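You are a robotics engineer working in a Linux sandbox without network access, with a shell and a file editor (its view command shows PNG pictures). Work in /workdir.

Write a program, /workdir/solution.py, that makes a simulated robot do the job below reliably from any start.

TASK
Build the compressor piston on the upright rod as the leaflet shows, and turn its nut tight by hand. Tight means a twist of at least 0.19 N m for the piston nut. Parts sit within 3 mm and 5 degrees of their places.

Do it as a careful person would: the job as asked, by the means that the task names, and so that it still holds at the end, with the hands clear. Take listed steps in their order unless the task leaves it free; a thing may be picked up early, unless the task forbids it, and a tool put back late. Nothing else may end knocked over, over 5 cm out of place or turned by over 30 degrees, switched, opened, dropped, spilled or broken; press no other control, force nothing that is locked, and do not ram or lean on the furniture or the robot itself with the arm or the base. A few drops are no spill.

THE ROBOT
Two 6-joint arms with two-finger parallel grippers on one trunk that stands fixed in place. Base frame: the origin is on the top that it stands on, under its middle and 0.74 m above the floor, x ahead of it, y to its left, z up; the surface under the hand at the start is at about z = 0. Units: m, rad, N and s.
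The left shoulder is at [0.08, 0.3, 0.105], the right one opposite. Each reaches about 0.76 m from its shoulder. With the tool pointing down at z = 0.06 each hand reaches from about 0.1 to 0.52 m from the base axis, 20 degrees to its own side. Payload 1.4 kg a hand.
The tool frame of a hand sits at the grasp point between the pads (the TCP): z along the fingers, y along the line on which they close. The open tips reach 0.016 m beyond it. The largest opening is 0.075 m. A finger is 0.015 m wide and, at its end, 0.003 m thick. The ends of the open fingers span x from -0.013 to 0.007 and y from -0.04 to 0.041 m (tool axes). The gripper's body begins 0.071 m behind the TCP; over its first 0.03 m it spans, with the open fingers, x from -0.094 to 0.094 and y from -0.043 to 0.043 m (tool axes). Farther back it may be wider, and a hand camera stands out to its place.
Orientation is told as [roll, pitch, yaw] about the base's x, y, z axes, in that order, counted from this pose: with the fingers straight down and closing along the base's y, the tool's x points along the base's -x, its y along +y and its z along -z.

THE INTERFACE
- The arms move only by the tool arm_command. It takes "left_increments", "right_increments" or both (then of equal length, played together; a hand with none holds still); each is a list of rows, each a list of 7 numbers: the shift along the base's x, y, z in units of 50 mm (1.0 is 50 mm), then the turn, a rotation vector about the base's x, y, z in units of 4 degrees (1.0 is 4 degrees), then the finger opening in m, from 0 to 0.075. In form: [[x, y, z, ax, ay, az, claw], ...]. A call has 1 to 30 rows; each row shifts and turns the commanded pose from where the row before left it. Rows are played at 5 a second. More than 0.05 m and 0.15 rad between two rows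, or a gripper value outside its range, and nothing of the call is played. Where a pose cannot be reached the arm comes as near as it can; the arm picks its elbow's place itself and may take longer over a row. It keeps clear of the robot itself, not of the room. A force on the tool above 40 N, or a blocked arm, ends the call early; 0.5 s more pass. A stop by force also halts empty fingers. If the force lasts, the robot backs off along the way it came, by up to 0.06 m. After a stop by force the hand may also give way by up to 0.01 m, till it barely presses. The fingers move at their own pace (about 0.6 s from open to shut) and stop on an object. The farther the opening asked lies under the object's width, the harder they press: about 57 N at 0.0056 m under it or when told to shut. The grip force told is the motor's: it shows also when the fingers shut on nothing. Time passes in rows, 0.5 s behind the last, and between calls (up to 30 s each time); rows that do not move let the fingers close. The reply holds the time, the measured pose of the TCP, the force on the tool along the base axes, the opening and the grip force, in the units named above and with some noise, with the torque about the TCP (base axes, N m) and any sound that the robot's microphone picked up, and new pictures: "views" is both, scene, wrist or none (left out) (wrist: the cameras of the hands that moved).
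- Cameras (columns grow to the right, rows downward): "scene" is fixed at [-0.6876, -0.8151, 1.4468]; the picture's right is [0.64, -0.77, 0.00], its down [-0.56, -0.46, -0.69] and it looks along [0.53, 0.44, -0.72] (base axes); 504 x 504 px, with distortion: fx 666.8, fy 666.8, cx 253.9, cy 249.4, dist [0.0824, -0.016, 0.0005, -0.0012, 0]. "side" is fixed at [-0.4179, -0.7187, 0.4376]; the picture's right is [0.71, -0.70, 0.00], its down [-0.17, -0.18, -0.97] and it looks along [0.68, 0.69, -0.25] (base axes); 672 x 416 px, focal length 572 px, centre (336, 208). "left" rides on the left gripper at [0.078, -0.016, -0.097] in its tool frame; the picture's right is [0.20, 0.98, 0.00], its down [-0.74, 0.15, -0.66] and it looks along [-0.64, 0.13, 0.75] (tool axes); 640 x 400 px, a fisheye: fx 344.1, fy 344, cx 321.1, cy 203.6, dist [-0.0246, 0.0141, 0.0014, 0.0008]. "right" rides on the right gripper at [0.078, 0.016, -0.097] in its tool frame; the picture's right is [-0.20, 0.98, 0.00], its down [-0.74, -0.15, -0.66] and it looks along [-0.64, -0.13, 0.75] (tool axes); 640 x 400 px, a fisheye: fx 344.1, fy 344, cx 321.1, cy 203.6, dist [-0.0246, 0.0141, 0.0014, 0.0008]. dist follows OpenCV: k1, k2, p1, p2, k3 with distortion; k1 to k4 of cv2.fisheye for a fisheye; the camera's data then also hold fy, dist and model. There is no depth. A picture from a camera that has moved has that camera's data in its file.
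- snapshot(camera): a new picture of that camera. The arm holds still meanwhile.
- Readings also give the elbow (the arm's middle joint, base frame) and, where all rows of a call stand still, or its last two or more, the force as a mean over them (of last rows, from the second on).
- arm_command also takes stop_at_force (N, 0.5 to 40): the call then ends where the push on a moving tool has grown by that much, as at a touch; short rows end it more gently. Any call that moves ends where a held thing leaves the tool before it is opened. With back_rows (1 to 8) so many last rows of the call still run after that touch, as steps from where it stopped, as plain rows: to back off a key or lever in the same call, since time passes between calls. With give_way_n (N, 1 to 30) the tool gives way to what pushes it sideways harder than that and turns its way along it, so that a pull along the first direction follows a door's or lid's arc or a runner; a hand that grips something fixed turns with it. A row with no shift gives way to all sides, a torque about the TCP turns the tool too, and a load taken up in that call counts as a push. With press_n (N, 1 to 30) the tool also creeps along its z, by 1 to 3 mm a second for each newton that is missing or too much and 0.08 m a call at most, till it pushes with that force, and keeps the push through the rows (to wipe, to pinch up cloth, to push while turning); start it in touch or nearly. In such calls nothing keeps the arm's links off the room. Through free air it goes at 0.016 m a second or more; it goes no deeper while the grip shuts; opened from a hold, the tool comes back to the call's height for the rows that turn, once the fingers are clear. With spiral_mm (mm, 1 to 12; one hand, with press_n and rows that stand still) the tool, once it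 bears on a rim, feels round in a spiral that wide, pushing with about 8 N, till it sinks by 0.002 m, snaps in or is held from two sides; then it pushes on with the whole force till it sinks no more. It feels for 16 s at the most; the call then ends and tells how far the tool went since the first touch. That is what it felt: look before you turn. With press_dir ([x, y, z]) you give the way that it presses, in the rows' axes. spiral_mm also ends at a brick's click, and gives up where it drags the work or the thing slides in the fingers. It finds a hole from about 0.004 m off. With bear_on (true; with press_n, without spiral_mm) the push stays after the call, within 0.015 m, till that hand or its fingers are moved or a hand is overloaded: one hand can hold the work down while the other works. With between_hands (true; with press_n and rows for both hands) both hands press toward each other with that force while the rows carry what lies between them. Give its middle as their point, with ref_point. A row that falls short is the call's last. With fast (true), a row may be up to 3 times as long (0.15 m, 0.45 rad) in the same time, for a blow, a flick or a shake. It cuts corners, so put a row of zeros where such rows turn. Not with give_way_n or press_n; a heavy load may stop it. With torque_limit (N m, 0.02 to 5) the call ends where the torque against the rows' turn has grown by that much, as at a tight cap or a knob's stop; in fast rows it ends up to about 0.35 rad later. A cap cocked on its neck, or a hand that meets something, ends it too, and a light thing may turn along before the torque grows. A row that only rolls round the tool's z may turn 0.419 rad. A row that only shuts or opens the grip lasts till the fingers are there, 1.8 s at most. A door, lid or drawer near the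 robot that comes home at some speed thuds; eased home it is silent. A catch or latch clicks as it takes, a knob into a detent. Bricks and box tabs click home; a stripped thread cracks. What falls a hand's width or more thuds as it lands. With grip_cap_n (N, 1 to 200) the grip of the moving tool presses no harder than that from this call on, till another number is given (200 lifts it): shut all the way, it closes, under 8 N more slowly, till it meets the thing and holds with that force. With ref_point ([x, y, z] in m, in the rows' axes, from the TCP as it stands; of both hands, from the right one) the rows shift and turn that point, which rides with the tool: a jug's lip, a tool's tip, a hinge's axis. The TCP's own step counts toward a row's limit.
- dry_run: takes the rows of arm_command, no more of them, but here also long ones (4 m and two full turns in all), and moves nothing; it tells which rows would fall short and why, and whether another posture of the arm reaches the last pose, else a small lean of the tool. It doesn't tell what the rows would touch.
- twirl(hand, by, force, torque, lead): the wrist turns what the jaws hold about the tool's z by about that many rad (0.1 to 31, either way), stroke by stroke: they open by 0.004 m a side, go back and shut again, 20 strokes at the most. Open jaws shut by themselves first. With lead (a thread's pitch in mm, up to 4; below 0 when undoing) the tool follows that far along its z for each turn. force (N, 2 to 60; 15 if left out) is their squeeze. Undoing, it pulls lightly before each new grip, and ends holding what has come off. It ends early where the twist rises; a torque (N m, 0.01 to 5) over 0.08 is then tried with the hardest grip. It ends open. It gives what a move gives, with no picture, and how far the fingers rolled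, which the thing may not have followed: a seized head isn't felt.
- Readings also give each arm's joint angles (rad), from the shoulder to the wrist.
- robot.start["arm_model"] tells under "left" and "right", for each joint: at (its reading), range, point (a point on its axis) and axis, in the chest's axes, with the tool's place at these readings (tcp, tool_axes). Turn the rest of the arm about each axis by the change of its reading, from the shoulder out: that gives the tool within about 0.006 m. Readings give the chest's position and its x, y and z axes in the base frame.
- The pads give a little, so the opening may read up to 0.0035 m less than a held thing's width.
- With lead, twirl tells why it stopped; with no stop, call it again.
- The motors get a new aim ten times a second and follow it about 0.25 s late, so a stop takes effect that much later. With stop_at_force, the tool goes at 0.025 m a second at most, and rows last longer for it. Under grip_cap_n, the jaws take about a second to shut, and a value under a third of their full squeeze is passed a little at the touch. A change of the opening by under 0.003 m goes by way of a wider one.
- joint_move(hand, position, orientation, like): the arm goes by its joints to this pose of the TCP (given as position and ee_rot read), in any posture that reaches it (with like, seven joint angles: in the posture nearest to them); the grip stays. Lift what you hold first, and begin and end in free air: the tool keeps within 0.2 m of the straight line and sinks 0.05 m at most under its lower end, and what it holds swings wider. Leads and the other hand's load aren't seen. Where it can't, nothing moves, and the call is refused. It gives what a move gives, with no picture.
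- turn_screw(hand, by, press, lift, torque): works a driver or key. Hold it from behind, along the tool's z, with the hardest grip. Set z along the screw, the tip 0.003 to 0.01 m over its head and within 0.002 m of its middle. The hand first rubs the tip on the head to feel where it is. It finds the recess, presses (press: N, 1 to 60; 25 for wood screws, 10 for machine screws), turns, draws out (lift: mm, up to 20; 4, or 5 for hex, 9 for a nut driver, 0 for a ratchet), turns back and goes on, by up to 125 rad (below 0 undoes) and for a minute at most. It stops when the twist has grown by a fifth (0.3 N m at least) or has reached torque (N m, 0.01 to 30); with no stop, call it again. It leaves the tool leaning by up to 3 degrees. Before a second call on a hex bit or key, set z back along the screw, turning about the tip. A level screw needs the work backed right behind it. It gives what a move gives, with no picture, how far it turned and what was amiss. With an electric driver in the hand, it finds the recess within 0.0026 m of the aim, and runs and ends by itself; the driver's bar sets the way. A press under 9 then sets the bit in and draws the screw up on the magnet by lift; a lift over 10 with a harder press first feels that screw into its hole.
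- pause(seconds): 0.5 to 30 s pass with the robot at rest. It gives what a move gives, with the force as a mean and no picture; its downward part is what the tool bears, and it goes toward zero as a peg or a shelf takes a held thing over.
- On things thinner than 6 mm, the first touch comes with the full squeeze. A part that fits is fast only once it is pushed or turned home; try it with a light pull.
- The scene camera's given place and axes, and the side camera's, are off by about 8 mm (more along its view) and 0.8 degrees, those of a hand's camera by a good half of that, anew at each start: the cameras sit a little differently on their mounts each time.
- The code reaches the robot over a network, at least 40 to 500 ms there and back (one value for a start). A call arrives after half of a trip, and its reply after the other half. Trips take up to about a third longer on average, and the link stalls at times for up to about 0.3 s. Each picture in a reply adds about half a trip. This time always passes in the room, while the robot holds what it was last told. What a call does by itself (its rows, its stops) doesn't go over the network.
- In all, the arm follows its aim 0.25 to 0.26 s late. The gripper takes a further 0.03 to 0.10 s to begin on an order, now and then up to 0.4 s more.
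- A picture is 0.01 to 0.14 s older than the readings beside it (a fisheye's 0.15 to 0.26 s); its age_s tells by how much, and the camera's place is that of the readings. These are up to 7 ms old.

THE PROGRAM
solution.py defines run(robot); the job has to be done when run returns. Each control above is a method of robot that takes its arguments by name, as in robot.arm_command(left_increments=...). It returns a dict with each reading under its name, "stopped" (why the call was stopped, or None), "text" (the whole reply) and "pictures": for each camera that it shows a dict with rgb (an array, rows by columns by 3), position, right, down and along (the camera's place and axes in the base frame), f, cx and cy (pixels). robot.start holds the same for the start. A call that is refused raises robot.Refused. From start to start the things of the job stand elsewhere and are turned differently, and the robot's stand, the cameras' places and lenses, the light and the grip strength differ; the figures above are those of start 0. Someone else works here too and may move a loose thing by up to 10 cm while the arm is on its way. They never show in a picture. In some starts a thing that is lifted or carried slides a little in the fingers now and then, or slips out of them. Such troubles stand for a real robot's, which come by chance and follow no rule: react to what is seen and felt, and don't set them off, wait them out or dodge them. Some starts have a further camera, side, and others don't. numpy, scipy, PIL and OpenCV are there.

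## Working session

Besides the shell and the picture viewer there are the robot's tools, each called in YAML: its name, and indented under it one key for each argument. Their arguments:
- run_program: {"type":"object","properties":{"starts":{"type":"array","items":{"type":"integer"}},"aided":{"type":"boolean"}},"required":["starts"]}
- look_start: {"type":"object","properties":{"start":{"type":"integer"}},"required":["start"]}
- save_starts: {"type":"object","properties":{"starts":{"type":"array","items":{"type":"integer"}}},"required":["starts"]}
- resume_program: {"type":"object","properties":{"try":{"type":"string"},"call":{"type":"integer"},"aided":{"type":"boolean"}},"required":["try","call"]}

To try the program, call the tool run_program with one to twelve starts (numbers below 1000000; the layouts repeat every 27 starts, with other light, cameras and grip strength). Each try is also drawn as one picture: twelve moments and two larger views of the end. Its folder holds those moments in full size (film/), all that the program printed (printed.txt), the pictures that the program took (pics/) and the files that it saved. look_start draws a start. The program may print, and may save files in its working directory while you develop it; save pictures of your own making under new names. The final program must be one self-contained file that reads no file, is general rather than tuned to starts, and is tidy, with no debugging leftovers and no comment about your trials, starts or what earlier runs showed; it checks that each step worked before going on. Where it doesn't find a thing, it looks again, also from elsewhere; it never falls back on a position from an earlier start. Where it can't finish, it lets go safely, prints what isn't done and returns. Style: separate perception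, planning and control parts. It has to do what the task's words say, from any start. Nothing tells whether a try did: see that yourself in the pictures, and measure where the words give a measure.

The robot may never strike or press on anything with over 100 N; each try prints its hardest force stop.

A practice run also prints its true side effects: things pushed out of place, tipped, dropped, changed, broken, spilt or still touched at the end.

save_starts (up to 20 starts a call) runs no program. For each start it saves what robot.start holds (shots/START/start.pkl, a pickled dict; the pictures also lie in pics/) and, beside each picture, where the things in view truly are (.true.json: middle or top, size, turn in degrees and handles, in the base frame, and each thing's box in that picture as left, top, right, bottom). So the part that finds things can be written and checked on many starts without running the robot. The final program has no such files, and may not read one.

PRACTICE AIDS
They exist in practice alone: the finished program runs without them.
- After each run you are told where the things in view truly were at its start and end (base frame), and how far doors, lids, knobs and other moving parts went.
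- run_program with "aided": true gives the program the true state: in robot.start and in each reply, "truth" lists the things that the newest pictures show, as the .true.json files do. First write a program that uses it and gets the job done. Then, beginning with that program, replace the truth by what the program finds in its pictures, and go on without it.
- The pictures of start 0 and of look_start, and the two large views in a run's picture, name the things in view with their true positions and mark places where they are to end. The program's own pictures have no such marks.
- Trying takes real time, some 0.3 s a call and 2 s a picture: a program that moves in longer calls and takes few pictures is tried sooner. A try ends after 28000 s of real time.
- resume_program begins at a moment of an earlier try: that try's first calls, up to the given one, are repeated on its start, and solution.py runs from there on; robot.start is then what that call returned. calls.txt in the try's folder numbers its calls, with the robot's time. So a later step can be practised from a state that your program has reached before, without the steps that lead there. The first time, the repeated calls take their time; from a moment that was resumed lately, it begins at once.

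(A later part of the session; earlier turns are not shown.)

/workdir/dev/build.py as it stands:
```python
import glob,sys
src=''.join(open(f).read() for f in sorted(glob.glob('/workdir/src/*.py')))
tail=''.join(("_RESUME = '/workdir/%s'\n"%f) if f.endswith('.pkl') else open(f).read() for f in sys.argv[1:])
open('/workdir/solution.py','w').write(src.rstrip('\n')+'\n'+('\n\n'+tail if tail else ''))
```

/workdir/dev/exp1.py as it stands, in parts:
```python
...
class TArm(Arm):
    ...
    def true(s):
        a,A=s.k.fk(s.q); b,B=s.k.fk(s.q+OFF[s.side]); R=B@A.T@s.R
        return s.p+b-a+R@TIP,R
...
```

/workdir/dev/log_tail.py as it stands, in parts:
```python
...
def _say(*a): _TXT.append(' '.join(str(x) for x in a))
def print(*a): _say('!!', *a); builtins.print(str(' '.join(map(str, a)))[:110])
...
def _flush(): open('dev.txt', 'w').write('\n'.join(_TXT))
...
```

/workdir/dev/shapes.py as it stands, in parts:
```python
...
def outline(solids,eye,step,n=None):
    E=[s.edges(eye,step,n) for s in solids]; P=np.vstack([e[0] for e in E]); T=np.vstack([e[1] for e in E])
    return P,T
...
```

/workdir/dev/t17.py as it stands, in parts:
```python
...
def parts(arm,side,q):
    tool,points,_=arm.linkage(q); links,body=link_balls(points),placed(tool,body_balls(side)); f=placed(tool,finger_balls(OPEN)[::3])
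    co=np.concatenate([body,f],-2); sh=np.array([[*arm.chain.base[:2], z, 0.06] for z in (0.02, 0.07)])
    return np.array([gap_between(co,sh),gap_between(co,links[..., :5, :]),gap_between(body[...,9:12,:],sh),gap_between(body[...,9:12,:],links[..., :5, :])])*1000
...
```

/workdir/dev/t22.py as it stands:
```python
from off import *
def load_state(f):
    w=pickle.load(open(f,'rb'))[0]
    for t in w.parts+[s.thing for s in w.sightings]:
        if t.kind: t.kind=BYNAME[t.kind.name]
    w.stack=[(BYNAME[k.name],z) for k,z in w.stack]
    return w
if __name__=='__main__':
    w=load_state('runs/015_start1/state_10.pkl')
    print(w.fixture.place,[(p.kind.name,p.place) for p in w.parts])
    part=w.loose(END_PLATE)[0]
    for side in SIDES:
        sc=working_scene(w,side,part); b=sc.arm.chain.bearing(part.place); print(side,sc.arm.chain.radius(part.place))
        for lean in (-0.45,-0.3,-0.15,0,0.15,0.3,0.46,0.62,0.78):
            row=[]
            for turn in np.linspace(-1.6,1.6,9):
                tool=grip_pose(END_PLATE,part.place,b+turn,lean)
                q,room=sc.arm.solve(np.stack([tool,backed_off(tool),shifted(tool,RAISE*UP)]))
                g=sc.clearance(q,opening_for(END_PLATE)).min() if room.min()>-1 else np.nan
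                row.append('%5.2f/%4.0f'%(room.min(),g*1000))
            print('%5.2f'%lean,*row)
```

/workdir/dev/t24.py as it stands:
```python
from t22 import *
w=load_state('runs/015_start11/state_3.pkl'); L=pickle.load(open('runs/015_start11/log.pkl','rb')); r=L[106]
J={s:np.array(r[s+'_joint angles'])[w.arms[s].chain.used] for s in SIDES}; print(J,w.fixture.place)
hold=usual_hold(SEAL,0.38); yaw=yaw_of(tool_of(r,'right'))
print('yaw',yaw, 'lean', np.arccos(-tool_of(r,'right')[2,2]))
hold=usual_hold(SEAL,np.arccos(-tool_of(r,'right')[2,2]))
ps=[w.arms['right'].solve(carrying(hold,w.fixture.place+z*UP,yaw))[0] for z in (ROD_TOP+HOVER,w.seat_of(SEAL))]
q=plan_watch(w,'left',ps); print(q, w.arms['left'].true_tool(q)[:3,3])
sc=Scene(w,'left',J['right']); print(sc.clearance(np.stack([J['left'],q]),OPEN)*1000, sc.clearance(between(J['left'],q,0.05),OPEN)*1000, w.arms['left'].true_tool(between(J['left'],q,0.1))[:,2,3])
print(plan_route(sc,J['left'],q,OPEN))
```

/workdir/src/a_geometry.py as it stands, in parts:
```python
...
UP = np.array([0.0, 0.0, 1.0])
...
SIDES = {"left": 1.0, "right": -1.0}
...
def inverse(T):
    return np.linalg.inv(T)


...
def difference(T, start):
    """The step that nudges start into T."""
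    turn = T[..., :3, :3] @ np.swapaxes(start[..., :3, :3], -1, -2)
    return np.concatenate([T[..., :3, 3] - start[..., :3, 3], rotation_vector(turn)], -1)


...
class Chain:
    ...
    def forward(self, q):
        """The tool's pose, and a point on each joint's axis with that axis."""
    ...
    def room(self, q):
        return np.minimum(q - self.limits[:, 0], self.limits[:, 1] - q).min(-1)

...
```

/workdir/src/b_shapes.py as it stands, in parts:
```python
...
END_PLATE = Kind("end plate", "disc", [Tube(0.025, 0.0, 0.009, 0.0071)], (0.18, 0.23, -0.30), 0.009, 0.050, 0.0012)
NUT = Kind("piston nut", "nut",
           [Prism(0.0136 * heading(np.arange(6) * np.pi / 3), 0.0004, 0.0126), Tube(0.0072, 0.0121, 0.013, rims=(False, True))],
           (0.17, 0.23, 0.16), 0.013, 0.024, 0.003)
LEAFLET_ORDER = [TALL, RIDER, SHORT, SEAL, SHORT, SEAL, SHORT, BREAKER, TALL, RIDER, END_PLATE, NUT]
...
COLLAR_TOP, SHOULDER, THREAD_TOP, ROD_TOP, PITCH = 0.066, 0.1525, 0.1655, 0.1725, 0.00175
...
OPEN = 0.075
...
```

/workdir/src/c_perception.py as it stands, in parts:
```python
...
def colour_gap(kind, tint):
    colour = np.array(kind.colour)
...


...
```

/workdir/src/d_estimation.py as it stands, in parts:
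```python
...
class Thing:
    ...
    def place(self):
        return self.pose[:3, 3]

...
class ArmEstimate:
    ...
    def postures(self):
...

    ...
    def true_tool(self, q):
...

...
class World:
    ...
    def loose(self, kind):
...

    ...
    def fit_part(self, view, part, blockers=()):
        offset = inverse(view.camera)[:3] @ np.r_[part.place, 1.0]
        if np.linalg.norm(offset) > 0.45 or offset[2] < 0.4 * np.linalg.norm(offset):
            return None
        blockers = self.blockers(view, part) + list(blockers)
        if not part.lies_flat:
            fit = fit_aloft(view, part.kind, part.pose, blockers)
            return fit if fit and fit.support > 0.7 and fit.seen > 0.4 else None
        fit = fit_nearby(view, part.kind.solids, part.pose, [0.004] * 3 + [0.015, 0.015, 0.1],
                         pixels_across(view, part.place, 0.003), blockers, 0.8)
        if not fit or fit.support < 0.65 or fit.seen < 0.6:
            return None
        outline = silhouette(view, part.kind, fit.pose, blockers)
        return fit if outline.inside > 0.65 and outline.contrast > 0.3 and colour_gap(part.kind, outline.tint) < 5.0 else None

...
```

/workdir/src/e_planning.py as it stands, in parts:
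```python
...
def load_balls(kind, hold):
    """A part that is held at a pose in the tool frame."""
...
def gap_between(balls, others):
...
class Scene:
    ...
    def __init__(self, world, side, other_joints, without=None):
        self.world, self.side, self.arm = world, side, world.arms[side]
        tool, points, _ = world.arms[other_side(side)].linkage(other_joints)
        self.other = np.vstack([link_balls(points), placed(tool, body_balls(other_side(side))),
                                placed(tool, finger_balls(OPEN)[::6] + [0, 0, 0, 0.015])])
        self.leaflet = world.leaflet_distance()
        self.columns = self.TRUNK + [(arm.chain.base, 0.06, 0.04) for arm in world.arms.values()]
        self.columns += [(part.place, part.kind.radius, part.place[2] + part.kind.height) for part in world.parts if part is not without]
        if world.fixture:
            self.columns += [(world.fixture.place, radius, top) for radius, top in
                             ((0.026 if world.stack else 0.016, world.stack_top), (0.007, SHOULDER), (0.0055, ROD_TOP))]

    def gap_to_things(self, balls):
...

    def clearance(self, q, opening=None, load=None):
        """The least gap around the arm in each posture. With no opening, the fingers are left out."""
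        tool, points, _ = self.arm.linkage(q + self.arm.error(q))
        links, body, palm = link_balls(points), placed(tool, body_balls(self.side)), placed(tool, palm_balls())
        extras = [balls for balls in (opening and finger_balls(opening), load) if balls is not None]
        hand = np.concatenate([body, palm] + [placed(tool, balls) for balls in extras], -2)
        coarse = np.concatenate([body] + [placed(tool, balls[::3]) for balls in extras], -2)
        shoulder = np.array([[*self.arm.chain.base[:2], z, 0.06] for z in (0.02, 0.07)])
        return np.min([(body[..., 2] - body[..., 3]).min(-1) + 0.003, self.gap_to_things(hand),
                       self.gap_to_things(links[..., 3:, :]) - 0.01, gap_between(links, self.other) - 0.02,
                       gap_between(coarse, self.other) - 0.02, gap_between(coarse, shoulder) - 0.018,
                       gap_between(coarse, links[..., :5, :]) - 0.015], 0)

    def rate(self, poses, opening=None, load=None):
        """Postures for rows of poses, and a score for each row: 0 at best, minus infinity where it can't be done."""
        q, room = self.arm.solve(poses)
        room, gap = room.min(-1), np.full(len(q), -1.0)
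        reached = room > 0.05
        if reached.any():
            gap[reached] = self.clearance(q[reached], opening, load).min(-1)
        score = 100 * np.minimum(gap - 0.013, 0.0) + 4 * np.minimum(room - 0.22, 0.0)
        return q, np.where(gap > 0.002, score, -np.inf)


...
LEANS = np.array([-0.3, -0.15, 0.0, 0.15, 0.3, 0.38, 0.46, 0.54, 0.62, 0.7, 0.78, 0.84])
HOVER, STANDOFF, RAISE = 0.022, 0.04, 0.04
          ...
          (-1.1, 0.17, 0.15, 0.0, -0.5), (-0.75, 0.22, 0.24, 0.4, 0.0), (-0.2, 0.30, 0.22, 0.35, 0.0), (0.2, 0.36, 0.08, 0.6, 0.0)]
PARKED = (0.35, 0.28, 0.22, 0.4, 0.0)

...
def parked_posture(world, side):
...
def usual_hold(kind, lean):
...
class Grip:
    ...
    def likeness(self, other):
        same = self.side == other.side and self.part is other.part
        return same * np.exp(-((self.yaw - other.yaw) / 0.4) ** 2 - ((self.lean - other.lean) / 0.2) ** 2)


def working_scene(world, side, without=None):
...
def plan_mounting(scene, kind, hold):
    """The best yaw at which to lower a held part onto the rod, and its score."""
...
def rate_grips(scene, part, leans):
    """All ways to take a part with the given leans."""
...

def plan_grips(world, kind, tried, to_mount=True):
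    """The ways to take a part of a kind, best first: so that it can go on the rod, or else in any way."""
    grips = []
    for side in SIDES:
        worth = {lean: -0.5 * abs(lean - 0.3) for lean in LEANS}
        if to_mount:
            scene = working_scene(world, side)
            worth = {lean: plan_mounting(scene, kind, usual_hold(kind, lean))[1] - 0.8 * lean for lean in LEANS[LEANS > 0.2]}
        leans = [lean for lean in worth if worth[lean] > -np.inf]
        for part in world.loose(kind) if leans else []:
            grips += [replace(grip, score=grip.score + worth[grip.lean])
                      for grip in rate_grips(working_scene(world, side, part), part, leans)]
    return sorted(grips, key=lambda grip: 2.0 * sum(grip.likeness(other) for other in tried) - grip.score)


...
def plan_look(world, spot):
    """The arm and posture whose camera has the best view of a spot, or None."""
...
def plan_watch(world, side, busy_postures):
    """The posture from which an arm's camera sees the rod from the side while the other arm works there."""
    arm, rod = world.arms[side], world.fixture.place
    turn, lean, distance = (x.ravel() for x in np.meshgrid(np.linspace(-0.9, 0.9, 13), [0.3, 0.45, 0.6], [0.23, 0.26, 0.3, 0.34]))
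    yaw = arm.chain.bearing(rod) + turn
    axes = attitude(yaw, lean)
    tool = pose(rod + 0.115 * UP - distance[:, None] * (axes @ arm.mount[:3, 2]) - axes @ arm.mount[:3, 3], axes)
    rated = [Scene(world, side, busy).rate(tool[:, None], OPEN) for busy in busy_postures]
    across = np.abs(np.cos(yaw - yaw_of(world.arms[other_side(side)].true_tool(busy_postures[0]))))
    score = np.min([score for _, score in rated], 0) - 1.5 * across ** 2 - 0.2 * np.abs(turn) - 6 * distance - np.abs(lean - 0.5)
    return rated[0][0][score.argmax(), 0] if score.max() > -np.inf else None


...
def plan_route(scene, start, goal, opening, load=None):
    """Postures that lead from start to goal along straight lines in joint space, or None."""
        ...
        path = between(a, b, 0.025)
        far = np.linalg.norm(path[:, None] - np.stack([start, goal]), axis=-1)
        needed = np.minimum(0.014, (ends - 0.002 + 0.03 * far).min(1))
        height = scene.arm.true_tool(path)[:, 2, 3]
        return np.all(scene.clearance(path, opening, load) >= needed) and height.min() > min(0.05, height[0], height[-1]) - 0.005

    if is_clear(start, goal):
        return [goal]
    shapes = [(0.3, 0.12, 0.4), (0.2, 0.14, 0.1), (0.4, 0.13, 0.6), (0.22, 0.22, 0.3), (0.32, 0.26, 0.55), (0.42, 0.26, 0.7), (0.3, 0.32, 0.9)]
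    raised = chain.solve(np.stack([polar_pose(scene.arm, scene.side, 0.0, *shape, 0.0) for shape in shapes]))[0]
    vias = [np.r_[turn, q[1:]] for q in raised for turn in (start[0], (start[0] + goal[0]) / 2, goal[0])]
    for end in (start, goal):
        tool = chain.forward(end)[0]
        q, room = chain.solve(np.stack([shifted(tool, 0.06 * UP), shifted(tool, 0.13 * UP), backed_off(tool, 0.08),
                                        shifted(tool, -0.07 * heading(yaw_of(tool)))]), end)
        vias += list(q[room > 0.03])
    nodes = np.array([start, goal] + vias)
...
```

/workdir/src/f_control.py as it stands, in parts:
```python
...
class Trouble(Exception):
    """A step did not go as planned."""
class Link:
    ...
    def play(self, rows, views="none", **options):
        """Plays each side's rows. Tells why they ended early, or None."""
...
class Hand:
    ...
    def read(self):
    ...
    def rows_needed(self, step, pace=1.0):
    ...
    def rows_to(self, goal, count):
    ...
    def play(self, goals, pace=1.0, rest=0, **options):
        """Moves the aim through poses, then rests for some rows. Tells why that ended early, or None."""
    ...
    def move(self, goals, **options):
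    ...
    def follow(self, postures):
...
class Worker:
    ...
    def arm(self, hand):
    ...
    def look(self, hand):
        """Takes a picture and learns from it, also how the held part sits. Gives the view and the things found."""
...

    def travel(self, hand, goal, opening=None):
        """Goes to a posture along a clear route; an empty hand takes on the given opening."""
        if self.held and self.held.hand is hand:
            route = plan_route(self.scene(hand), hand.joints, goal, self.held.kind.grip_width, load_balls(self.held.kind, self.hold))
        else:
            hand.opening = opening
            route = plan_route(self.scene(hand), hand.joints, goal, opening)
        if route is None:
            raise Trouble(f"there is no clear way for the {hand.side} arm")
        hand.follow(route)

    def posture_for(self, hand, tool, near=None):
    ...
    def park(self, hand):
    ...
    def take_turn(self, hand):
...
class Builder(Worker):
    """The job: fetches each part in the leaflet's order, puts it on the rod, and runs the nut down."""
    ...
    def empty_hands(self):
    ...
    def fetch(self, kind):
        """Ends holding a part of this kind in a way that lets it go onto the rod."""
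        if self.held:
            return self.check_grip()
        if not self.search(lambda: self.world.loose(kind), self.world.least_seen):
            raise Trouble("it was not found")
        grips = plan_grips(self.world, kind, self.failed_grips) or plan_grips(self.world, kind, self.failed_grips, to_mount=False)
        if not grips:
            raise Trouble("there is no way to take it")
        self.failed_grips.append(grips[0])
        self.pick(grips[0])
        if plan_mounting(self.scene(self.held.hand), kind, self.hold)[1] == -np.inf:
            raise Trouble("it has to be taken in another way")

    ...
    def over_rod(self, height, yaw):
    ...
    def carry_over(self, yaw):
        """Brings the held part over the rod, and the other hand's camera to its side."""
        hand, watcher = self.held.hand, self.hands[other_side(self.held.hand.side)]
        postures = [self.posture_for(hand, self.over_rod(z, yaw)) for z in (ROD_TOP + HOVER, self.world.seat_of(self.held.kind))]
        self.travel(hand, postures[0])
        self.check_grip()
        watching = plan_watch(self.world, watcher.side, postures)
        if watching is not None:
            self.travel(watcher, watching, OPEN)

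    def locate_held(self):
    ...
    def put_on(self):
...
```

```bash
cd /workdir && export OMP_NUM_THREADS=1 && python - <<'E'
import re
def sub(f,a,b):
    s=open(f).read(); assert s.count(a)==1,(f,a,s.count(a)); open(f,'w').write(s.replace(a,b))
sub('src/d_estimation.py','colour_gap(part.kind, outline.tint) < 5.0 else None','colour_gap(part.kind, outline.tint) < 7.5 else None')
P='src/e_planning.py'
sub(P,'(arm.chain.base, 0.06, 0.04) for arm','(arm.chain.base, 0.045, 0.06) for arm')
sub(P,'''    def clearance(self, q, opening=None, load=None):
        """The least gap around the arm in each posture. With no opening, the fingers are left out."""
''','''    def gaps(self, q, opening=None, load=None):
        """The arm's least gaps in each posture, to the things and to the robot. With no opening, the fingers are left out."""
''')
sub(P,'''        return np.min([(body[..., 2] - body[..., 3]).min(-1) + 0.003, self.gap_to_things(hand),
                       self.gap_to_things(links[..., 3:, :]) - 0.01, gap_between(links, self.other) - 0.02,
                       gap_between(coarse, self.other) - 0.02, gap_between(coarse, shoulder) - 0.018,
                       gap_between(coarse, links[..., :5, :]) - 0.015], 0)
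''','''        to_things = [(body[..., 2] - body[..., 3]).min(-1) + 0.003, self.gap_to_things(hand),
                     self.gap_to_things(links[..., 3:, :]) - 0.01]
        to_robot = [gap_between(links, self.other) - 0.02, gap_between(coarse, self.other) - 0.02,
                    gap_between(coarse, shoulder) - 0.018, gap_between(coarse, links[..., :5, :]) - 0.015]
        return np.stack([np.min(to_things, 0), np.min(to_robot, 0)])

    def clearance(self, q, opening=None, load=None):
        return self.gaps(q, opening, load).min(0)
''')
sub(P,'''        room, gap = room.min(-1), np.full(len(q), -1.0)
        reached = room > 0.05
        if reached.any():
            gap[reached] = self.clearance(q[reached], opening, load).min(-1)
        score = 100 * np.minimum(gap - 0.013, 0.0) + 4 * np.minimum(room - 0.22, 0.0)
        return q, np.where(gap > 0.002, score, -np.inf)
''','''        room, gaps = room.min(-1), np.full((2, len(q)), -1.0)
        reached = room > 0.05
        if reached.any():
            gaps[:, reached] = self.gaps(q[reached], opening, load).min(-1)
        score = 100 * np.minimum(gaps - 0.013, 0.0).sum(0) + 4 * np.minimum(room - 0.22, 0.0) - 3.0 * (gaps[1] < 0.002)
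        return q, np.where((gaps[0] > 0.002) & (gaps[1] > -0.015), score, -np.inf)
''')
sub(P,'PARKED = (0.35, 0.28, 0.22, 0.4, 0.0)','PARKED = (0.9, 0.25, 0.22, 0.3, 0.0)')
sub(P,'same = self.side == other.side and self.part is other.part','same = self.side == other.side and np.linalg.norm(self.part.place - other.part.place) < 0.02')
sub(P,'''def plan_grips(world, kind, tried, to_mount=True):
    """The ways to take a part of a kind, best first: so that it can go on the rod, or else in any way."""
    grips = []
    for side in SIDES:
        worth = {lean: -0.5 * abs(lean - 0.3) for lean in LEANS}
        if to_mount:
            scene = working_scene(world, side)
            worth = {lean: plan_mounting(scene, kind, usual_hold(kind, lean))[1] - 0.8 * lean for lean in LEANS[LEANS > 0.2]}
        leans = [lean for lean in worth if worth[lean] > -np.inf]
        for part in world.loose(kind) if leans else []:
            grips += [replace(grip, score=grip.score + worth[grip.lean])
                      for grip in rate_grips(working_scene(world, side, part), part, leans)]
''','''def plan_grips(world, kind, tried):
    """The ways to take a part of a kind, best first. Those that let it go straight onto the rod rank higher."""
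    grips = []
    for side in SIDES:
        scene, worth = working_scene(world, side), {lean: -3.5 - 0.5 * abs(lean - 0.3) for lean in LEANS}
        for lean in LEANS[LEANS > 0.2]:
            worth[lean] = max(worth[lean], plan_mounting(scene, kind, usual_hold(kind, lean))[1] - 0.8 * lean)
        for part in world.loose(kind):
            grips += [replace(grip, score=grip.score + worth[grip.lean])
                      for grip in rate_grips(working_scene(world, side, part), part, LEANS)]
''')
sub(P,'''    """The posture from which an arm's camera sees the rod from the side while the other arm works there."""''','''    """Postures from which an arm's camera sees the rod from the side while the other arm works there, best first."""''')
sub(P,'''    return rated[0][0][score.argmax(), 0] if score.max() > -np.inf else None
''','''    postures = []
    while score.max() > -6.0 and len(postures) < 4:
        best = score.argmax()
        postures.append(rated[0][0][best, 0])
        score[np.abs(turn - turn[best]) < 0.35] = -np.inf
    return postures
''')
sub(P,'shapes = [(0.3, 0.12, 0.4), (0.2, 0.14, 0.1),','shapes = [(0.3, 0.12, 0.4), (0.2, 0.14, 0.1), (0.14, 0.17, 0.0),')
C='src/f_control.py'
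sub(C,'''        watching = plan_watch(self.world, watcher.side, postures)
        if watching is not None:
            self.travel(watcher, watching, OPEN)
''','''        for watching in plan_watch(self.world, watcher.side, postures):
            if self.route(watcher, watching, OPEN):
                return self.travel(watcher, watching, OPEN)
''')
sub(C,'''    def travel(self, hand, goal, opening=None):
        """Goes to a posture along a clear route; an empty hand takes on the given opening."""
        if self.held and self.held.hand is hand:
            route = plan_route(self.scene(hand), hand.joints, goal, self.held.kind.grip_width, load_balls(self.held.kind, self.hold))
        else:
            hand.opening = opening
            route = plan_route(self.scene(hand), hand.joints, goal, opening)
        if route is None:
            raise Trouble(f"there is no clear way for the {hand.side} arm")
        hand.follow(route)
''','''    def route(self, hand, goal, opening):
        if opening is None:
            return plan_route(self.scene(hand), hand.joints, goal, self.held.kind.grip_width, load_balls(self.held.kind, self.hold))
        return plan_route(self.scene(hand), hand.joints, goal, opening)

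    def travel(self, hand, goal, opening=None):
        """Goes to a posture along a clear route, with the held part or else with the fingers at an opening."""
        route = self.route(hand, goal, opening)
        if route is None:
            raise Trouble(f"there is no clear way for the {hand.side} arm")
        hand.opening = opening or hand.opening
        hand.follow(route)
''')
sub(C,'grips = plan_grips(self.world, kind, self.failed_grips) or plan_grips(self.world, kind, self.failed_grips, to_mount=False)','grips = plan_grips(self.world, kind, self.failed_grips)')
E
python dev/build.py; python dev/t24.py 2>&1 | tail -3 | cut -c1-300; cat > dev/t25.py <<'E'
from t22 import *
w=load_state('runs/015_start1/state_10.pkl'); t0=time.time()
for g in plan_grips(w,END_PLATE,[])[:6]: print(g.side,g.lean,g.yaw,g.score)
print(time.time()-t0); print(parked_posture(w,'left'))
E
python dev/t25.py; python - <<'E'
import json,glob
print(open(sorted(glob.glob('/workdir/shots/1/pics/*scene.true.json'))[0]).read()[:900])
E
```

```text
    lasting = np.exp(-0.5 * ((q[..., None, :] - self.postures[-1:]) ** 2).sum(-1) / self.LOCAL_RANGE ** 2)
                              ~^^^^^^^^^^^^^^
TypeError: list indices must be integers or slices, not tuple
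right 0.84 2.430446981630465 -1.7801296207512394
right 0.84 2.2304469816304655 -2.3767348076201276
right 0.78 2.2304469816304655 -5.468469653972251
right 0.84 2.0304469816304653 -5.91423942354398
right 0.78 2.0304469816304653 -6.176082888773484
right 0.7 2.2304469816304655 -6.357439746737548
0.7290925979614258
[-0.88 -0.12  1.53  1.42  1.57  0.06]
{"time_s": 0.0, "things": [{"name": "tall carrier", "centre": [0.22, 0.092, 0.01], "size": [0.05, 0.05, 0.02], "yaw": -87.0, "tilt": 0, "foot_top_z": [0.0, 0.02], "box": [230, 345, 255, 370]}, {"name": "rider band", "centre": [0.136, -0.169, 0.007], "size": [0.052, 0.052, 0.014], "yaw": 171.0, "tilt": 0, "foot_top_z": [0.0, 0.014], "box": [339, 289, 364, 311]}, {"name": "short carrier", "centre": [0.451, -0.148, 0.007], "size": [0.05, 0.05, 0.013], "yaw": 5.0, "tilt": 0, "foot_top_z": [0.0, 0.013], "box": [223, 232, 244, 249]}, {"name": "sealing ring", "centre": [0.313, 0.093, 0.004], "size": [0.052, 0.052, 0.008], "yaw": -170.0, "tilt": 0, "foot_top_z": [0.0, 0.008], "box": [195, 324, 220, 346]}, {"name": "short carrier", "centre": [0.458, 0.023, 0.007], "size": [0.05, 0.05, 0.013], "yaw": 53.0, "tilt": 0, "foot_top_z": [0.0, 0.013], "box": [175, 272, 192, 289]}, {"name": "sealing ring"
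```

```bash
cd /workdir && export OMP_NUM_THREADS=1 && cat > dev/exp_drop.py <<'E'
def _drop(b, rng):
    hand, kind = b.held.hand, b.held.kind
    yaw = plan_mounting(b.scene(hand), kind, b.hold)[0]
    route = b.route(hand, b.posture_for(hand, b.over_rod(ROD_TOP + HOVER, yaw)), None)
    if route is None: raise Trouble('no route')
    path = [hand.joints]
    for q in route:
        tools = hand.chain.forward(np.linspace(path[-1], q, 21))[0]
        count = hand.rows_needed(20 * np.abs(difference(tools[1:], tools[:-1])).max(0))
        path += list(np.linspace(path[-1], q, count + 1)[1:])
    k = int(rng.integers(len(path) // 3, len(path) + 1)); rows = []; hold = b.hold
    at = (b.arm(hand).true_tool(path[max(0, min(k, len(path) - 1))]) @ hold)[:3, 3]
    for i, T in enumerate(list(hand.chain.forward(np.array(path[1:]))[0]) + [None] * 2):
        if i >= k: hand.opening = min(OPEN, kind.grip_width + 0.003)
        rows += hand.rows_to(hand.aim if T is None else T, 1)
    b.link.play({hand.side: rows}); b.held = None; hand.move([], rest=8)
    return at, '%d/%d' % (k, len(path) - 1)
def _true_stray(b, kind):
    known = [p.place + p.kind.height / 2 * UP for p in b.world.loose(kind)] + [b.world.fixture.place + (z + k.height / 2) * UP for k, z in b.world.stack if k is kind] + _LEFT.get(kind.name, [])
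    ts = [t for t in b.link.robot.snapshot(camera='scene').get('truth', []) if t['name'] == kind.name]
    for p in known:
        near = min(ts, key=lambda t: np.linalg.norm((t['centre'] - p) * [1, 1, 3]), default=None)
        if near and np.linalg.norm((near['centre'] - p) * [1, 1, 3]) < 0.03: ts.remove(near)
    return ts[0] if ts else None
_LEFT = {}
def _assemble(b):
    w = b.world; rng = np.random.default_rng(int(abs(w.fixture.place[0]) * 1e7)); t0 = time.time()
    while time.time() - t0 < 1100 and w.parts:
        nxt = LEAFLET_ORDER[len(w.stack)]
        try:
            if w.loose(nxt) and nxt is not NUT and rng.random() < 0.3:
                b.fetch(nxt); b.put_on(); continue
            kind = w.parts[rng.integers(len(w.parts))].kind
            b.fetch(kind); b.failed_grips = []
            at, when = _drop(b, rng)
            for h in b.hands.values(): b.park(h)
            t = _true_stray(b, kind); n = len(w.loose(kind)); first = len(_LOG)
            if t:
                for aside in ([0, 0, 0], [0.06, 0.05, 0], [-0.03, -0.07, 0]):
                    plan = plan_look(w, np.array(t['centre']) * [1, 1, 0] + aside)
                    if plan and len(w.loose(kind)) == n:
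                        h = b.hands[plan[0]]; b.take_turn(h); b.travel(h, plan[1], OPEN); b.look(h)
                if len(w.loose(kind)) == n: _LEFT.setdefault(kind.name, []).append(np.array(t['centre']))
            _say('DROP', kind.name, '|', when, 'stack', len(w.stack), 'at', (at - w.fixture.place) * 1000, '->', t and ((inverse(w.fixture.pose) @ np.r_[t['centre'], 1])[:3] * 1000, t['tilt']), 'found' * (len(w.loose(kind)) > n), 'calls', first, len(_LOG)); _flush()
        except Trouble as trouble:
            _say('TROUBLE', trouble)
            try: b.empty_hands()
            except Trouble: pass
Builder.assemble = _assemble
E
python dev/build.py dev/log_tail.py dev/exp_drop.py; python -c "import solution"
```

```text
(no output)
```

run_program:
  starts: [0,1,2,3,4,5,6,7]
  aided: true

```text
start 0: the program ran to its end; ended at 127 s after 49 calls; force stops 0; side effects: none; picture: runs/016_start0/film.png
truly, at the start (base frame, m): tall carrier middle [0.418, 0.012, 0.01], turned -158.0 degrees; rider band middle [0.256, -0.178, 0.007], turned 163.0 degrees; short carrier middle [0.2, -0.024, 0.007], turned -172.0 degrees; sealing ring middle [0.168, 0.098, 0.004], turned 91.0 degrees; short carrier middle [0.406, -0.105, 0.007], turned 146.0 degrees; sealing ring middle [0.349, 0.096, 0.004], turned -121.0 degrees; short carrier middle [0.408, -0.235, 0.007], turned -79.0 degrees; breaker ring middle [0.394, 0.267, 0.004], turned -23.0 degrees; tall carrier middle [0.44, -0.346, 0.01], turned -171.0 degrees; rider band middle [0.089, -0.103, 0.007], turned 33.0 degrees; end plate middle [0.244, 0.16, 0.005], turned 91.0 degrees; piston nut middle [0.225, -0.311, 0.007], turned 5.0 degrees; leaflet middle [0.61, 0.054, 0.133],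 turned -97.0 degrees
truly, at the end (base frame, m): tall carrier middle [0.418, 0.012, 0.01], turned -158.0 degrees; rider band middle [0.256, -0.178, 0.007], turned 163.0 degrees; short carrier middle [0.2, -0.024, 0.007], turned -172.0 degrees; sealing ring middle [0.168, 0.098, 0.004], turned 91.0 degrees; short carrier middle [0.406, -0.105, 0.007], turned 146.0 degrees; sealing ring middle [0.349, 0.096, 0.004], turned -121.0 degrees; short carrier middle [0.357, -0.131, 0.007], turned -60.0 degrees; breaker ring middle [0.394, 0.267, 0.004], turned -23.0 degrees; tall carrier middle [0.412, -0.373, 0.01], turned -176.0 degrees; rider band middle [0.089, -0.103, 0.007], turned 33.0 degrees; end plate middle [0.244, 0.16, 0.005], turned 91.0 degrees; piston nut middle [0.225, -0.311, 0.007], turned 5.0 degrees; leaflet middle [0.61, 0.054, 0.133], turned -97.0 degrees
    last, lift = self.stack[-1]
                 ~~~~~~~~~~^^^^
IndexError: list index out of range

built 0 sim 127 real 405 cpu 80 calls 50

start 1: the program ran to its end; ended at 137 s after 38 calls; force stops 0; side effects: none; picture: runs/016_start1/film.png
truly, at the start (base frame, m): tall carrier middle [0.22, 0.092, 0.01], turned -87.0 degrees; rider band middle [0.136, -0.169, 0.007], turned 171.0 degrees; short carrier middle [0.451, -0.148, 0.007], turned 5.0 degrees; sealing ring middle [0.313, 0.093, 0.004], turned -170.0 degrees; short carrier middle [0.458, 0.023, 0.007], turned 53.0 degrees; sealing ring middle [0.299, -0.345, 0.004], turned -31.0 degrees; short carrier middle [0.175, 0.012, 0.007], turned -147.0 degrees; breaker ring middle [0.469, 0.133, 0.004], turned 28.0 degrees; tall carrier middle [0.267, -0.201, 0.01], turned 0.0 degrees; rider band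 middle [0.405, 0.307, 0.007], turned -11.0 degrees; end plate middle [0.144, 0.27, 0.005], turned 178.0 degrees; piston nut middle [0.409, -0.259, 0.007], turned -177.0 degrees; leaflet middle [0.623, -0.031, 0.133], turned -90.0 degrees
truly, at the end (base frame, m): tall carrier middle [0.22, 0.092, 0.01], turned -87.0 degrees; rider band middle [0.136, -0.169, 0.007], turned 171.0 degrees; short carrier middle [0.451, -0.148, 0.007], turned 5.0 degrees; sealing ring middle [0.313, 0.093, 0.004], turned -170.0 degrees; short carrier middle [0.458, 0.023, 0.007], turned 53.0 degrees; sealing ring middle [0.299, -0.345, 0.004], turned -31.0 degrees; short carrier middle [0.204, -0.016, 0.007], turned -151.0 degrees; breaker ring middle [0.469, 0.133, 0.004], turned 28.0 degrees; tall carrier middle [0.267, -0.201, 0.01], turned 0.0 degrees; rider band middle [0.405, 0.307, 0.007], turned -11.0 degrees; end plate middle [0.144, 0.27, 0.005], turned 178.0 degrees; piston nut middle [0.409, -0.259, 0.007], turned -177.0 degrees; leaflet middle [0.623, -0.031, 0.133], turned -90.0 degrees
there is no clear way for the left arm
    last, lift = self.stack[-1]
                 ~~~~~~~~~~^^^^
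IndexError: list index out of range

built 0 sim 137 real 396 cpu 75 calls 39

start 2: the program ran to its end; ended at 18 s after 8 calls; force stops 0; side effects: none; picture: runs/016_start2/film.png
truly, at the start (base frame, m): tall carrier middle [0.489, 0.119, 0.01], turned 143.0 degrees; rider band middle [0.212, 0.135, 0.007], turned -143.0 degrees; short carrier middle [0.184, -0.056, 0.007], turned -25.0 degrees; sealing ring middle [0.214, 0.236, 0.004], turned 97.0 degrees; short carrier middle [0.332, 0.374, 0.007], turned 29.0 degrees; sealing ring middle [0.297, -0.164, 0.004], turned -175.0 degrees; short carrier middle [0.432, -0.049, 0.007], turned 85.0 degrees; breaker ring middle [0.527, 0.363, 0.004], turned -78.0 degrees; tall carrier middle [0.461, -0.161, 0.01], turned 120.0 degrees; rider band middle [0.429, 0.229, 0.007], turned 145.0 degrees; end plate middle [0.303, 0.272, 0.005], turned -13.0 degrees; piston nut middle [0.342, -0.07, 0.007], turned 73.0 degrees; leaflet middle [0.666, 0.097, 0.133], turned -92.0 degrees
truly, at the end (base frame, m): tall carrier middle [0.489, 0.119, 0.01], turned 143.0 degrees; rider band middle [0.212, 0.135, 0.007], turned -143.0 degrees; short carrier middle [0.184, -0.056, 0.007], turned -25.0 degrees; sealing ring middle [0.214, 0.236, 0.004], turned 97.0 degrees; short carrier middle [0.332, 0.374, 0.007], turned 29.0 degrees; sealing ring middle [0.297, -0.164, 0.004], turned -175.0 degrees; short carrier middle [0.432, -0.049, 0.007], turned 85.0 degrees; breaker ring middle [0.527, 0.363, 0.004], turned -78.0 degrees; tall carrier middle [0.461, -0.161, 0.01], turned 120.0 degrees; rider band middle [0.429, 0.229, 0.007], turned 145.0 degrees; end plate middle [0.303, 0.272,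 0.005], turned -13.0 degrees; piston nut middle [0.342, -0.07, 0.007], turned 73.0 degrees; leaflet middle [0.666, 0.097, 0.133], turned -92.0 degrees
    last, lift = self.stack[-1]
                 ~~~~~~~~~~^^^^
IndexError: list index out of range

built 0 sim 17 real 223 cpu 51 calls 9

start 3: the program ran to its end; ended at 1006 s after 436 calls; force stops 0; side effects: stack carrier was dropped, not set down; stack plate was dropped, not set down; stack ring was dropped, not set down; picture: runs/016_start3/film.png
truly, at the start (base frame, m): tall carrier middle [0.418, 0.278, 0.01], turned -89.0 degrees; rider band middle [0.522, -0.074, 0.007], turned 97.0 degrees; short carrier middle [0.224, 0.062, 0.007], turned -53.0 degrees; sealing ring middle [0.289, -0.129, 0.004], turned -100.0 degrees; short carrier middle [0.499, 0.216, 0.007], turned 46.0 degrees; sealing ring middle [0.167, 0.145, 0.004], turned 5.0 degrees; short carrier middle [0.426, -0.055, 0.007], turned 156.0 degrees; breaker ring middle [0.455, 0.024, 0.004], turned -84.0 degrees; tall carrier middle [0.495, 0.122, 0.01], turned 18.0 degrees; rider band middle [0.373, -0.234, 0.007], turned -131.0 degrees; end plate middle [0.309, 0.306, 0.005], turned 174.0 degrees; piston nut middle [0.474, -0.142, 0.007], turned 5.0 degrees; leaflet middle [0.672, 0.004, 0.133], turned -91.0 degrees
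truly, at the end (base frame, m): tall carrier middle [0.401, 0.047, 0.017], turned -113.0 degrees; rider band middle [0.334, 0.0, 0.112], turned 112.0 degrees; short carrier middle [0.264, 0.062, 0.013], turned -46.0 degrees; sealing ring middle [0.411, -0.218, 0.026], turned -72.0 degrees; short carrier middle [0.335, 0.0, 0.093], turned 11.0 degrees; sealing ring middle [0.335, 0.0, 0.095], turned -24.0 degrees; short carrier middle [0.335, 0.0, 0.106], turned 147.0 degrees; breaker ring middle [0.427, 0.037, 0.018], turned -126.0 degrees; tall carrier middle [0.335, 0.0, 0.076], turned -8.0 degrees; rider band middle [0.335, 0.0, 0.079], turned -96.0 degrees; end plate middle [0.54, -0.155, 0.005], turned 173.0 degrees; piston nut middle [0.544, -0.318, 0.012], turned -6.0 degrees
built 5 sim 1006 real 1119 cpu 297 calls 437

start 4: the program ran to its end; ended at 1106 s after 448 calls; force stops 0; side effects: none; picture: runs/016_start4/film.png
truly, at the start (base frame, m): tall carrier middle [0.248, 0.015, 0.01], turned 95.0 degrees; rider band middle [0.477, 0.07, 0.007], turned -151.0 degrees; short carrier middle [0.161, -0.005, 0.007], turned 91.0 degrees; sealing ring middle [0.207, 0.182, 0.004], turned 66.0 degrees; short carrier middle [0.455, 0.206, 0.007], turned 169.0 degrees; sealing ring middle [0.182, -0.084, 0.004], turned 167.0 degrees; short carrier middle [0.337, -0.129, 0.007], turned -81.0 degrees; breaker ring middle [0.464, -0.043, 0.004], turned -117.0 degrees; tall carrier middle [0.347, 0.231, 0.01], turned -147.0 degrees; rider band middle [0.432, 0.333, 0.007], turned 114.0 degrees; end plate middle [0.538, 0.385, 0.005], turned 59.0 degrees; piston nut middle [0.401, -0.251, 0.007], turned 136.0 degrees; leaflet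 middle [0.661, -0.024, 0.133], turned -87.0 degrees
truly, at the end (base frame, m): tall carrier middle [0.27, 0.069, 0.017], turned -154.0 degrees; rider band middle [0.419, 0.028, 0.007], turned 29.0 degrees; short carrier middle [0.335, 0.05, 0.093], turned 123.0 degrees; sealing ring middle [0.332, 0.04, 0.118], turned 2.0 degrees; short carrier middle [0.389, 0.036, 0.02], turned -92.0 degrees; sealing ring middle [0.33, 0.061, 0.113], turned -165.0 degrees; short carrier middle [0.403, -0.048, 0.011], turned -57.0 degrees; breaker ring middle [0.44, -0.027, 0.004], turned -110.0 degrees; tall carrier middle [0.335, 0.05, 0.076], turned -175.0 degrees; rider band middle [0.336, 0.05, 0.079], turned 66.0 degrees; end plate middle [0.335, 0.05, 0.104], turned 3.0 degrees; piston nut middle [0.399, -0.002, 0.013], turned 137.0 degrees
sealing ring: it did not go home, so it is lifted and lined up anew
sealing ring: it did not go home, so it is lifted and lined up anew
sealing ring: it did not go home, so it is lifted and lined up anew
sealing ring: it did not go home, so it is lifted and lined up anew
sealing ring: it did not go home, so it is lifted and lined up anew
built 3 sim 1106 real 1300 cpu 300 calls 448

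start 5: the program ran to its end; ended at 22 s after 8 calls; force stops 0; side effects: none; picture: runs/016_start5/film.png
truly, at the start (base frame, m): tall carrier middle [0.254, -0.103, 0.01], turned -39.0 degrees; rider band middle [0.137, -0.105, 0.007], turned -26.0 degrees; short carrier middle [0.437, 0.111, 0.007], turned -125.0 degrees; sealing ring middle [0.22, 0.092, 0.004], turned 165.0 degrees; short carrier middle [0.489, -0.133, 0.007], turned -164.0 degrees; sealing ring middle [0.244, -0.329, 0.004], turned -135.0 degrees; short carrier middle [0.377, -0.146, 0.007], turned 43.0 degrees; breaker ring middle [0.096, 0.007, 0.004], turned -31.0 degrees; tall carrier middle [0.408, -0.347, 0.01], turned 72.0 degrees; rider band middle [0.483, -0.01, 0.007], turned 175.0 degrees; end plate middle [0.304, 0.202, 0.005], turned -106.0 degrees; piston nut middle [0.453, -0.254, 0.007], turned -118.0 degrees; leaflet middle [0.671, 0.011, 0.133], turned -93.0 degrees
truly, at the end (base frame, m): tall carrier middle [0.254, -0.103, 0.01], turned -39.0 degrees; rider band middle [0.137, -0.105, 0.007], turned -26.0 degrees; short carrier middle [0.437, 0.111, 0.007], turned -125.0 degrees; sealing ring middle [0.22, 0.092, 0.004], turned 165.0 degrees; short carrier middle [0.489, -0.133, 0.007], turned -164.0 degrees; sealing ring middle [0.244, -0.329, 0.004], turned -135.0 degrees; short carrier middle [0.377, -0.146, 0.007], turned 43.0 degrees; breaker ring middle [0.096, 0.007, 0.004], turned -31.0 degrees; tall carrier middle [0.408, -0.347, 0.01], turned 72.0 degrees; rider band middle [0.483, -0.01, 0.007], turned 175.0 degrees; end plate middle [0.304, 0.202, 0.005], turned -106.0 degrees; piston nut middle [0.453, -0.254, 0.007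], turned -118.0 degrees; leaflet middle [0.671, 0.011, 0.133], turned -93.0 degrees
    last, lift = self.stack[-1]
                 ~~~~~~~~~~^^^^
IndexError: list index out of range

built 0 sim 21 real 231 cpu 54 calls 9

start 6: the program ran to its end; ended at 19 s after 8 calls; force stops 0; side effects: none; picture: runs/016_start6/film.png
truly, at the start (base frame, m): tall carrier middle [0.192, -0.009, 0.01], turned 136.0 degrees; rider band middle [0.476, -0.262, 0.007], turned -22.0 degrees; short carrier middle [0.295, -0.101, 0.007], turned 97.0 degrees; sealing ring middle [0.477, 0.017, 0.004], turned -16.0 degrees; short carrier middle [0.287, 0.172, 0.007], turned 113.0 degrees; sealing ring middle [0.169, -0.195, 0.004], turned -7.0 degrees; short carrier middle [0.212, -0.106, 0.007], turned 93.0 degrees; breaker ring middle [0.458, 0.177, 0.004], turned -23.0 degrees; tall carrier middle [0.436, -0.091, 0.01], turned -99.0 degrees; rider band middle [0.336, 0.088, 0.007], turned -175.0 degrees; end plate middle [0.192, 0.26, 0.005], turned -41.0 degrees; piston nut middle [0.408, -0.219, 0.007], turned 121.0 degrees; leaflet middle [0.669, 0.13, 0.133], turned -91.0 degrees
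truly, at the end (base frame, m): tall carrier middle [0.192, -0.009, 0.01], turned 136.0 degrees; rider band middle [0.476, -0.262, 0.007], turned -22.0 degrees; short carrier middle [0.295, -0.101, 0.007], turned 97.0 degrees; sealing ring middle [0.477, 0.017, 0.004], turned -16.0 degrees; short carrier middle [0.287, 0.172, 0.007], turned 113.0 degrees; sealing ring middle [0.169, -0.195, 0.004], turned -7.0 degrees; short carrier middle [0.212, -0.106, 0.007], turned 93.0 degrees; breaker ring middle [0.458, 0.177, 0.004], turned -23.0 degrees; tall carrier middle [0.436, -0.091, 0.01], turned -99.0 degrees; rider band middle [0.336, 0.088, 0.007], turned -175.0 degrees; end plate middle [0.192, 0.26, 0.005], turned -41.0 degrees; piston nut middle [0.408, -0.219, 0.007], turned 121.0 degrees; leaflet middle [0.669, 0.13, 0.133], turned -91.0 degrees
    last, lift = self.stack[-1]
                 ~~~~~~~~~~^^^^
IndexError: list index out of range

built 0 sim 19 real 216 cpu 52 calls 9

start 7: the program ran to its end; ended at 765 s after 339 calls; force stops 0; side effects: stack plate on the floor; stack plate was dropped, not set down; stack carrier was dropped, not set down; stack ring was dropped, not set down; picture: runs/016_start7/film.png
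truly, at the start (base frame, m): tall carrier middle [0.411, 0.212, 0.01], turned 178.0 degrees; rider band middle [0.467, 0.1, 0.007], turned -162.0 degrees; short carrier middle [0.265, -0.168, 0.007], turned -132.0 degrees; sealing ring middle [0.315, 0.368, 0.004], turned -83.0 degrees; short carrier middle [0.498, 0.193, 0.007], turned -87.0 degrees; sealing ring middle [0.185, 0.182, 0.004], turned 119.0 degrees; short carrier middle [0.469, -0.023, 0.007], turned 49.0 degrees; breaker ring middle [0.441, 0.343, 0.004], turned -116.0 degrees; tall carrier middle [0.381, -0.058, 0.01], turned 145.0 degrees; rider band middle [0.32, 0.202, 0.007], turned 169.0 degrees; end plate middle [0.204, -0.038, 0.005], turned 79.0 degrees; piston nut middle [0.495, -0.09, 0.007], turned -21.0 degrees; leaflet middle [0.658, 0.067, 0.133], turned -95.0 degrees
truly, at the end (base frame, m): tall carrier middle [0.335, 0.05, 0.076], turned 162.0 degrees; rider band middle [0.33, 0.042, 0.102], turned -178.0 degrees; short carrier middle [0.389, 0.184, 0.007], turned -85.0 degrees; sealing ring middle [0.315, 0.368, 0.004], turned -83.0 degrees; short carrier middle [0.335, 0.05, 0.093], turned -130.0 degrees; sealing ring middle [0.185, 0.182, 0.004], turned 119.0 degrees; short carrier middle [0.47, -0.023, 0.007], turned 48.0 degrees; breaker ring middle [0.39, 0.186, 0.014], turned -141.0 degrees; tall carrier middle [0.301, -0.204, 0.01], turned -90.0 degrees; rider band middle [0.335, 0.05, 0.079], turned 148.0 degrees; end plate middle [-1.208, 0.227, -0.715], turned 34.0 degrees; piston nut middle [0.454, 0.008, 0.012], turned 24.0 degrees
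short carrier: it did not go home, so it is lifted and lined up anew
short carrier: it did not go home, so it is lifted and lined up anew
short carrier: it did not go home, so it is lifted and lined up anew
short carrier: it did not go home, so it is lifted and lined up anew
built 2 sim 764 real 1012 cpu 278 calls 340
```

```bash
cd /workdir && grep -h "^DROP\|^TROUBLE" runs/016_start*/dev.txt | sed 's/array//g; s/  */ /g' | cut -c1-150; grep -n "no clear" -B6 runs/016_start1/dev.txt | cut -c1-120
```

```text
TROUBLE the left arm's move ended early: left hand out of reach, approached as far as the arm can: row 9 (row 9: joint 4 at its end (1 is at the shoul
DROP short carrier | 7/11 stack 0 at [ 80.5 -94.6 177.6] -> (([ 68.4, -82.9, 7. ]), 0) found calls 44 50
DROP short carrier | 5/8 stack 0 at [-84.8 48.1 172.5] -> (([-77.4, 30.6, 7. ]), 0) found calls 37 39
DROP sealing ring | 7/8 stack 1 at [ -7.2 -32.9 188.6] -> (([ 57.7, -230.6, 14. ]), 156) calls 58 64
DROP short carrier | 6/13 stack 1 at [133.9 158.6 167.8] -> (([134.5, 147.6, 7. ]), 0) found calls 79 81
DROP piston nut | 10/10 stack 2 at [ -0. 0. 194.5] -> (([ 204.2, -324.4, 12. ]), 90) calls 122 128
DROP short carrier | 6/7 stack 3 at [-25.4 23.6 197.4] -> (([-96.6, 80.7, 7. ]), 0) found calls 177 179
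DROP short carrier | 2/7 stack 3 at [-72.8 62.7 100.4] -> (([-73. , 58.2, 13. ]), 15) calls 192 198
DROP short carrier | 4/9 stack 4 at [ 68.2 -20.2 174. ] -> (([ 86.3, -35.4, 7. ]), 0) found calls 238 242
DROP rider band | 9/11 stack 5 at [ 11.2 17.1 242.2] -> (([156.4, 296.9, 7. ]), 180) found calls 285 287
DROP end plate | 11/15 stack 5 at [ 43. 43. 216.6] -> (([200.2, -78.5, 5. ]), 0) calls 300 304
DROP rider band | 15/14 stack 5 at [ -0.1 0. 194.5] -> (([ -2.4, -3.2, 112. ]), 180) calls 319 325
DROP tall carrier | 10/14 stack 5 at [ 76.8 87. 164.1] -> (([72.2, 77.4, 10. ]), 0) found calls 338 340
DROP breaker ring | 3/10 stack 5 at [ 98.5 15.3 125.1] -> (([104.7, 6.2, 4. ]), 0) found calls 355 357
DROP tall carrier | 4/9 stack 5 at [ 43.6 52.6 155.8] -> (([59.8, 41.1, 18. ]), 21) calls 373 380
DROP breaker ring | 6/9 stack 5 at [ 54.6 23.7 244.3] -> (([89.7, 32. , 18. ]), 36) calls 395 402
DROP end plate | 4/11 stack 5 at [138.3 -39.5 139.5] -> (([123.2, -54.3, 5. ]), 0) found calls 416 418
DROP end plate | 9/10 stack 5 at [ 16.8 -5.8 210.1] -> (([ 201.6, -160.7, 5. ]), 0) calls 432 436
DROP short carrier | 10/11 stack 3 at [ 15.9 -20.3 207.6] -> (([ 118.8, -549.6, 7. ]), 0) found calls 109 111
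DROP piston nut | 6/12 stack 3 at [ 83.1 -143.4 120.9] -> (([ 92.4, -142.8, 7. ]), 0) found calls 125 127
DROP breaker ring | 5/9 stack 3 at [ 99.3 -71.6 167.6] -> (([115.4, -83.7, 4. ]), 0) found calls 140 142
DROP short carrier | 4/10 stack 3 at [ 25.1 -117.7 136.9] -> (([ 34.9, -116.4, 7. ]), 0) found calls 160 162
DROP end plate | 17/16 stack 3 at [ -0.1 0.2 194.5] -> (([ 12.7, -5.8, 104. ]), 0) calls 178 185
TROUBLE it does not go onto the rod
DROP piston nut | 2/2 stack 3 at [ -0. 0. 194.5] -> None calls 271 271
TROUBLE the right arm's move ended early: stopped in row 12 (right hand): the arm was blocked; the commanded pose is now the measured one
DROP short carrier | 0/1 stack 3 at [ 1.8 8.2 175.3] -> None calls 322 322
DROP short carrier | 7/8 stack 3 at [ 12.3 -21.5 208.9] -> (([ 73.1, -90.8, 11. ]), 11) calls 337 343
DROP rider band | 7/8 stack 3 at [ 33.3 0.2 190.4] -> (([ 85.2, -33.1, 13. ]), 165) calls 358 366
DROP tall carrier | 8/9 stack 3 at [-30.4 -3.4 204.7] -> (([-52.2, 14.1, 17. ]), 156) calls 381 387
DROP piston nut | 5/9 stack 3 at [ 54.6 -69.4 183.6] -> (([ 56.5, -67.9, 21. ]), 13) calls 403 409
DROP short carrier | 7/20 stack 3 at [ 180.4 -339.4 92.6] -> (([ 158.8, -359.7, 7. ]), 0) found calls 423 425
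DROP short carrier | 13/15 stack 3 at [ 46.7 -40.3 180.6] -> (([ 66.2, -24.1, 20. ]), 4) calls 438 445
TROUBLE it is no longer where it was
TROUBLE it is no longer where it was
DROP tall carrier | 6/8 stack 1 at [-42.6 -55.2 195.1] -> (([ -57.7, -260.6, 10. ]), 180) calls 59 65
TROUBLE it is no longer where it was
TROUBLE it is no longer where it was
TROUBLE it is no longer where it was
DROP piston nut | 6/9 stack 2 at [ 61.7 -50.3 164.1] -> (([ 97.9, -50.5, 12. ]), 90) calls 118 124
DROP short carrier | 12/11 stack 2 at [ -0.2 -0.1 194.5] -> (([ -93.8, -223.7, 7. ]), 0) found calls 140 142
TROUBLE it is no longer where it was
DROP rider band | 9/8 stack 2 at [ 0. 0. 194.5] -> (([-14.7, -14. , 102. ]), 21) calls 159 165
TROUBLE it does not go onto the rod
DROP breaker ring | 7/12 stack 2 at [ 64.6 158.3 149.6] -> (([ 36.1, 127.6, 14. ]), 11) calls 281 287
TROUBLE it is no longer where it was
DROP end plate | 8/9 stack 2 at [-24.2 -21.7 187.7] -> (([-121.6, 35.2, 5. ]), 0) found calls 302 304
TROUBLE it is no longer where it was
DROP end plate | 2/7 stack 2 at [-78.9 37.7 95.7] -> (([-103.7, 36.8, 5. ]), 0) found calls 321 327
DROP end plate | 6/7 stack 2 at [-26.6 23.6 196.6] -> (([-1561.4, 194.6, -715. ]), 90) calls 340 340
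12-  #16 t71 r F[1 0 0] Tz-0.01 w74.9 lag[ 1  0  1  3 -4  2] pic 
13-   view found 1 fix shift [0.3 0.5 0.7]
14-  #17 t78 r F[ 0  0 -1] Tz-0.01 w74.9 lag[1 1 0 1 4 2]  
15-  #18 t84 l F[1 0 2] Tz0.00 w74.9 lag[ 1 -1  0 -3 -1 -4]  
16-  #19 t84 l F[ 0 -1  1] Tz0.02 w74.9 lag[ 1 -1  0 -3 -1 -5] pic 
17-   view found 2 fix shift [-0.8 -1.5  0.7]
18:!! there is no clear way for the left arm
```

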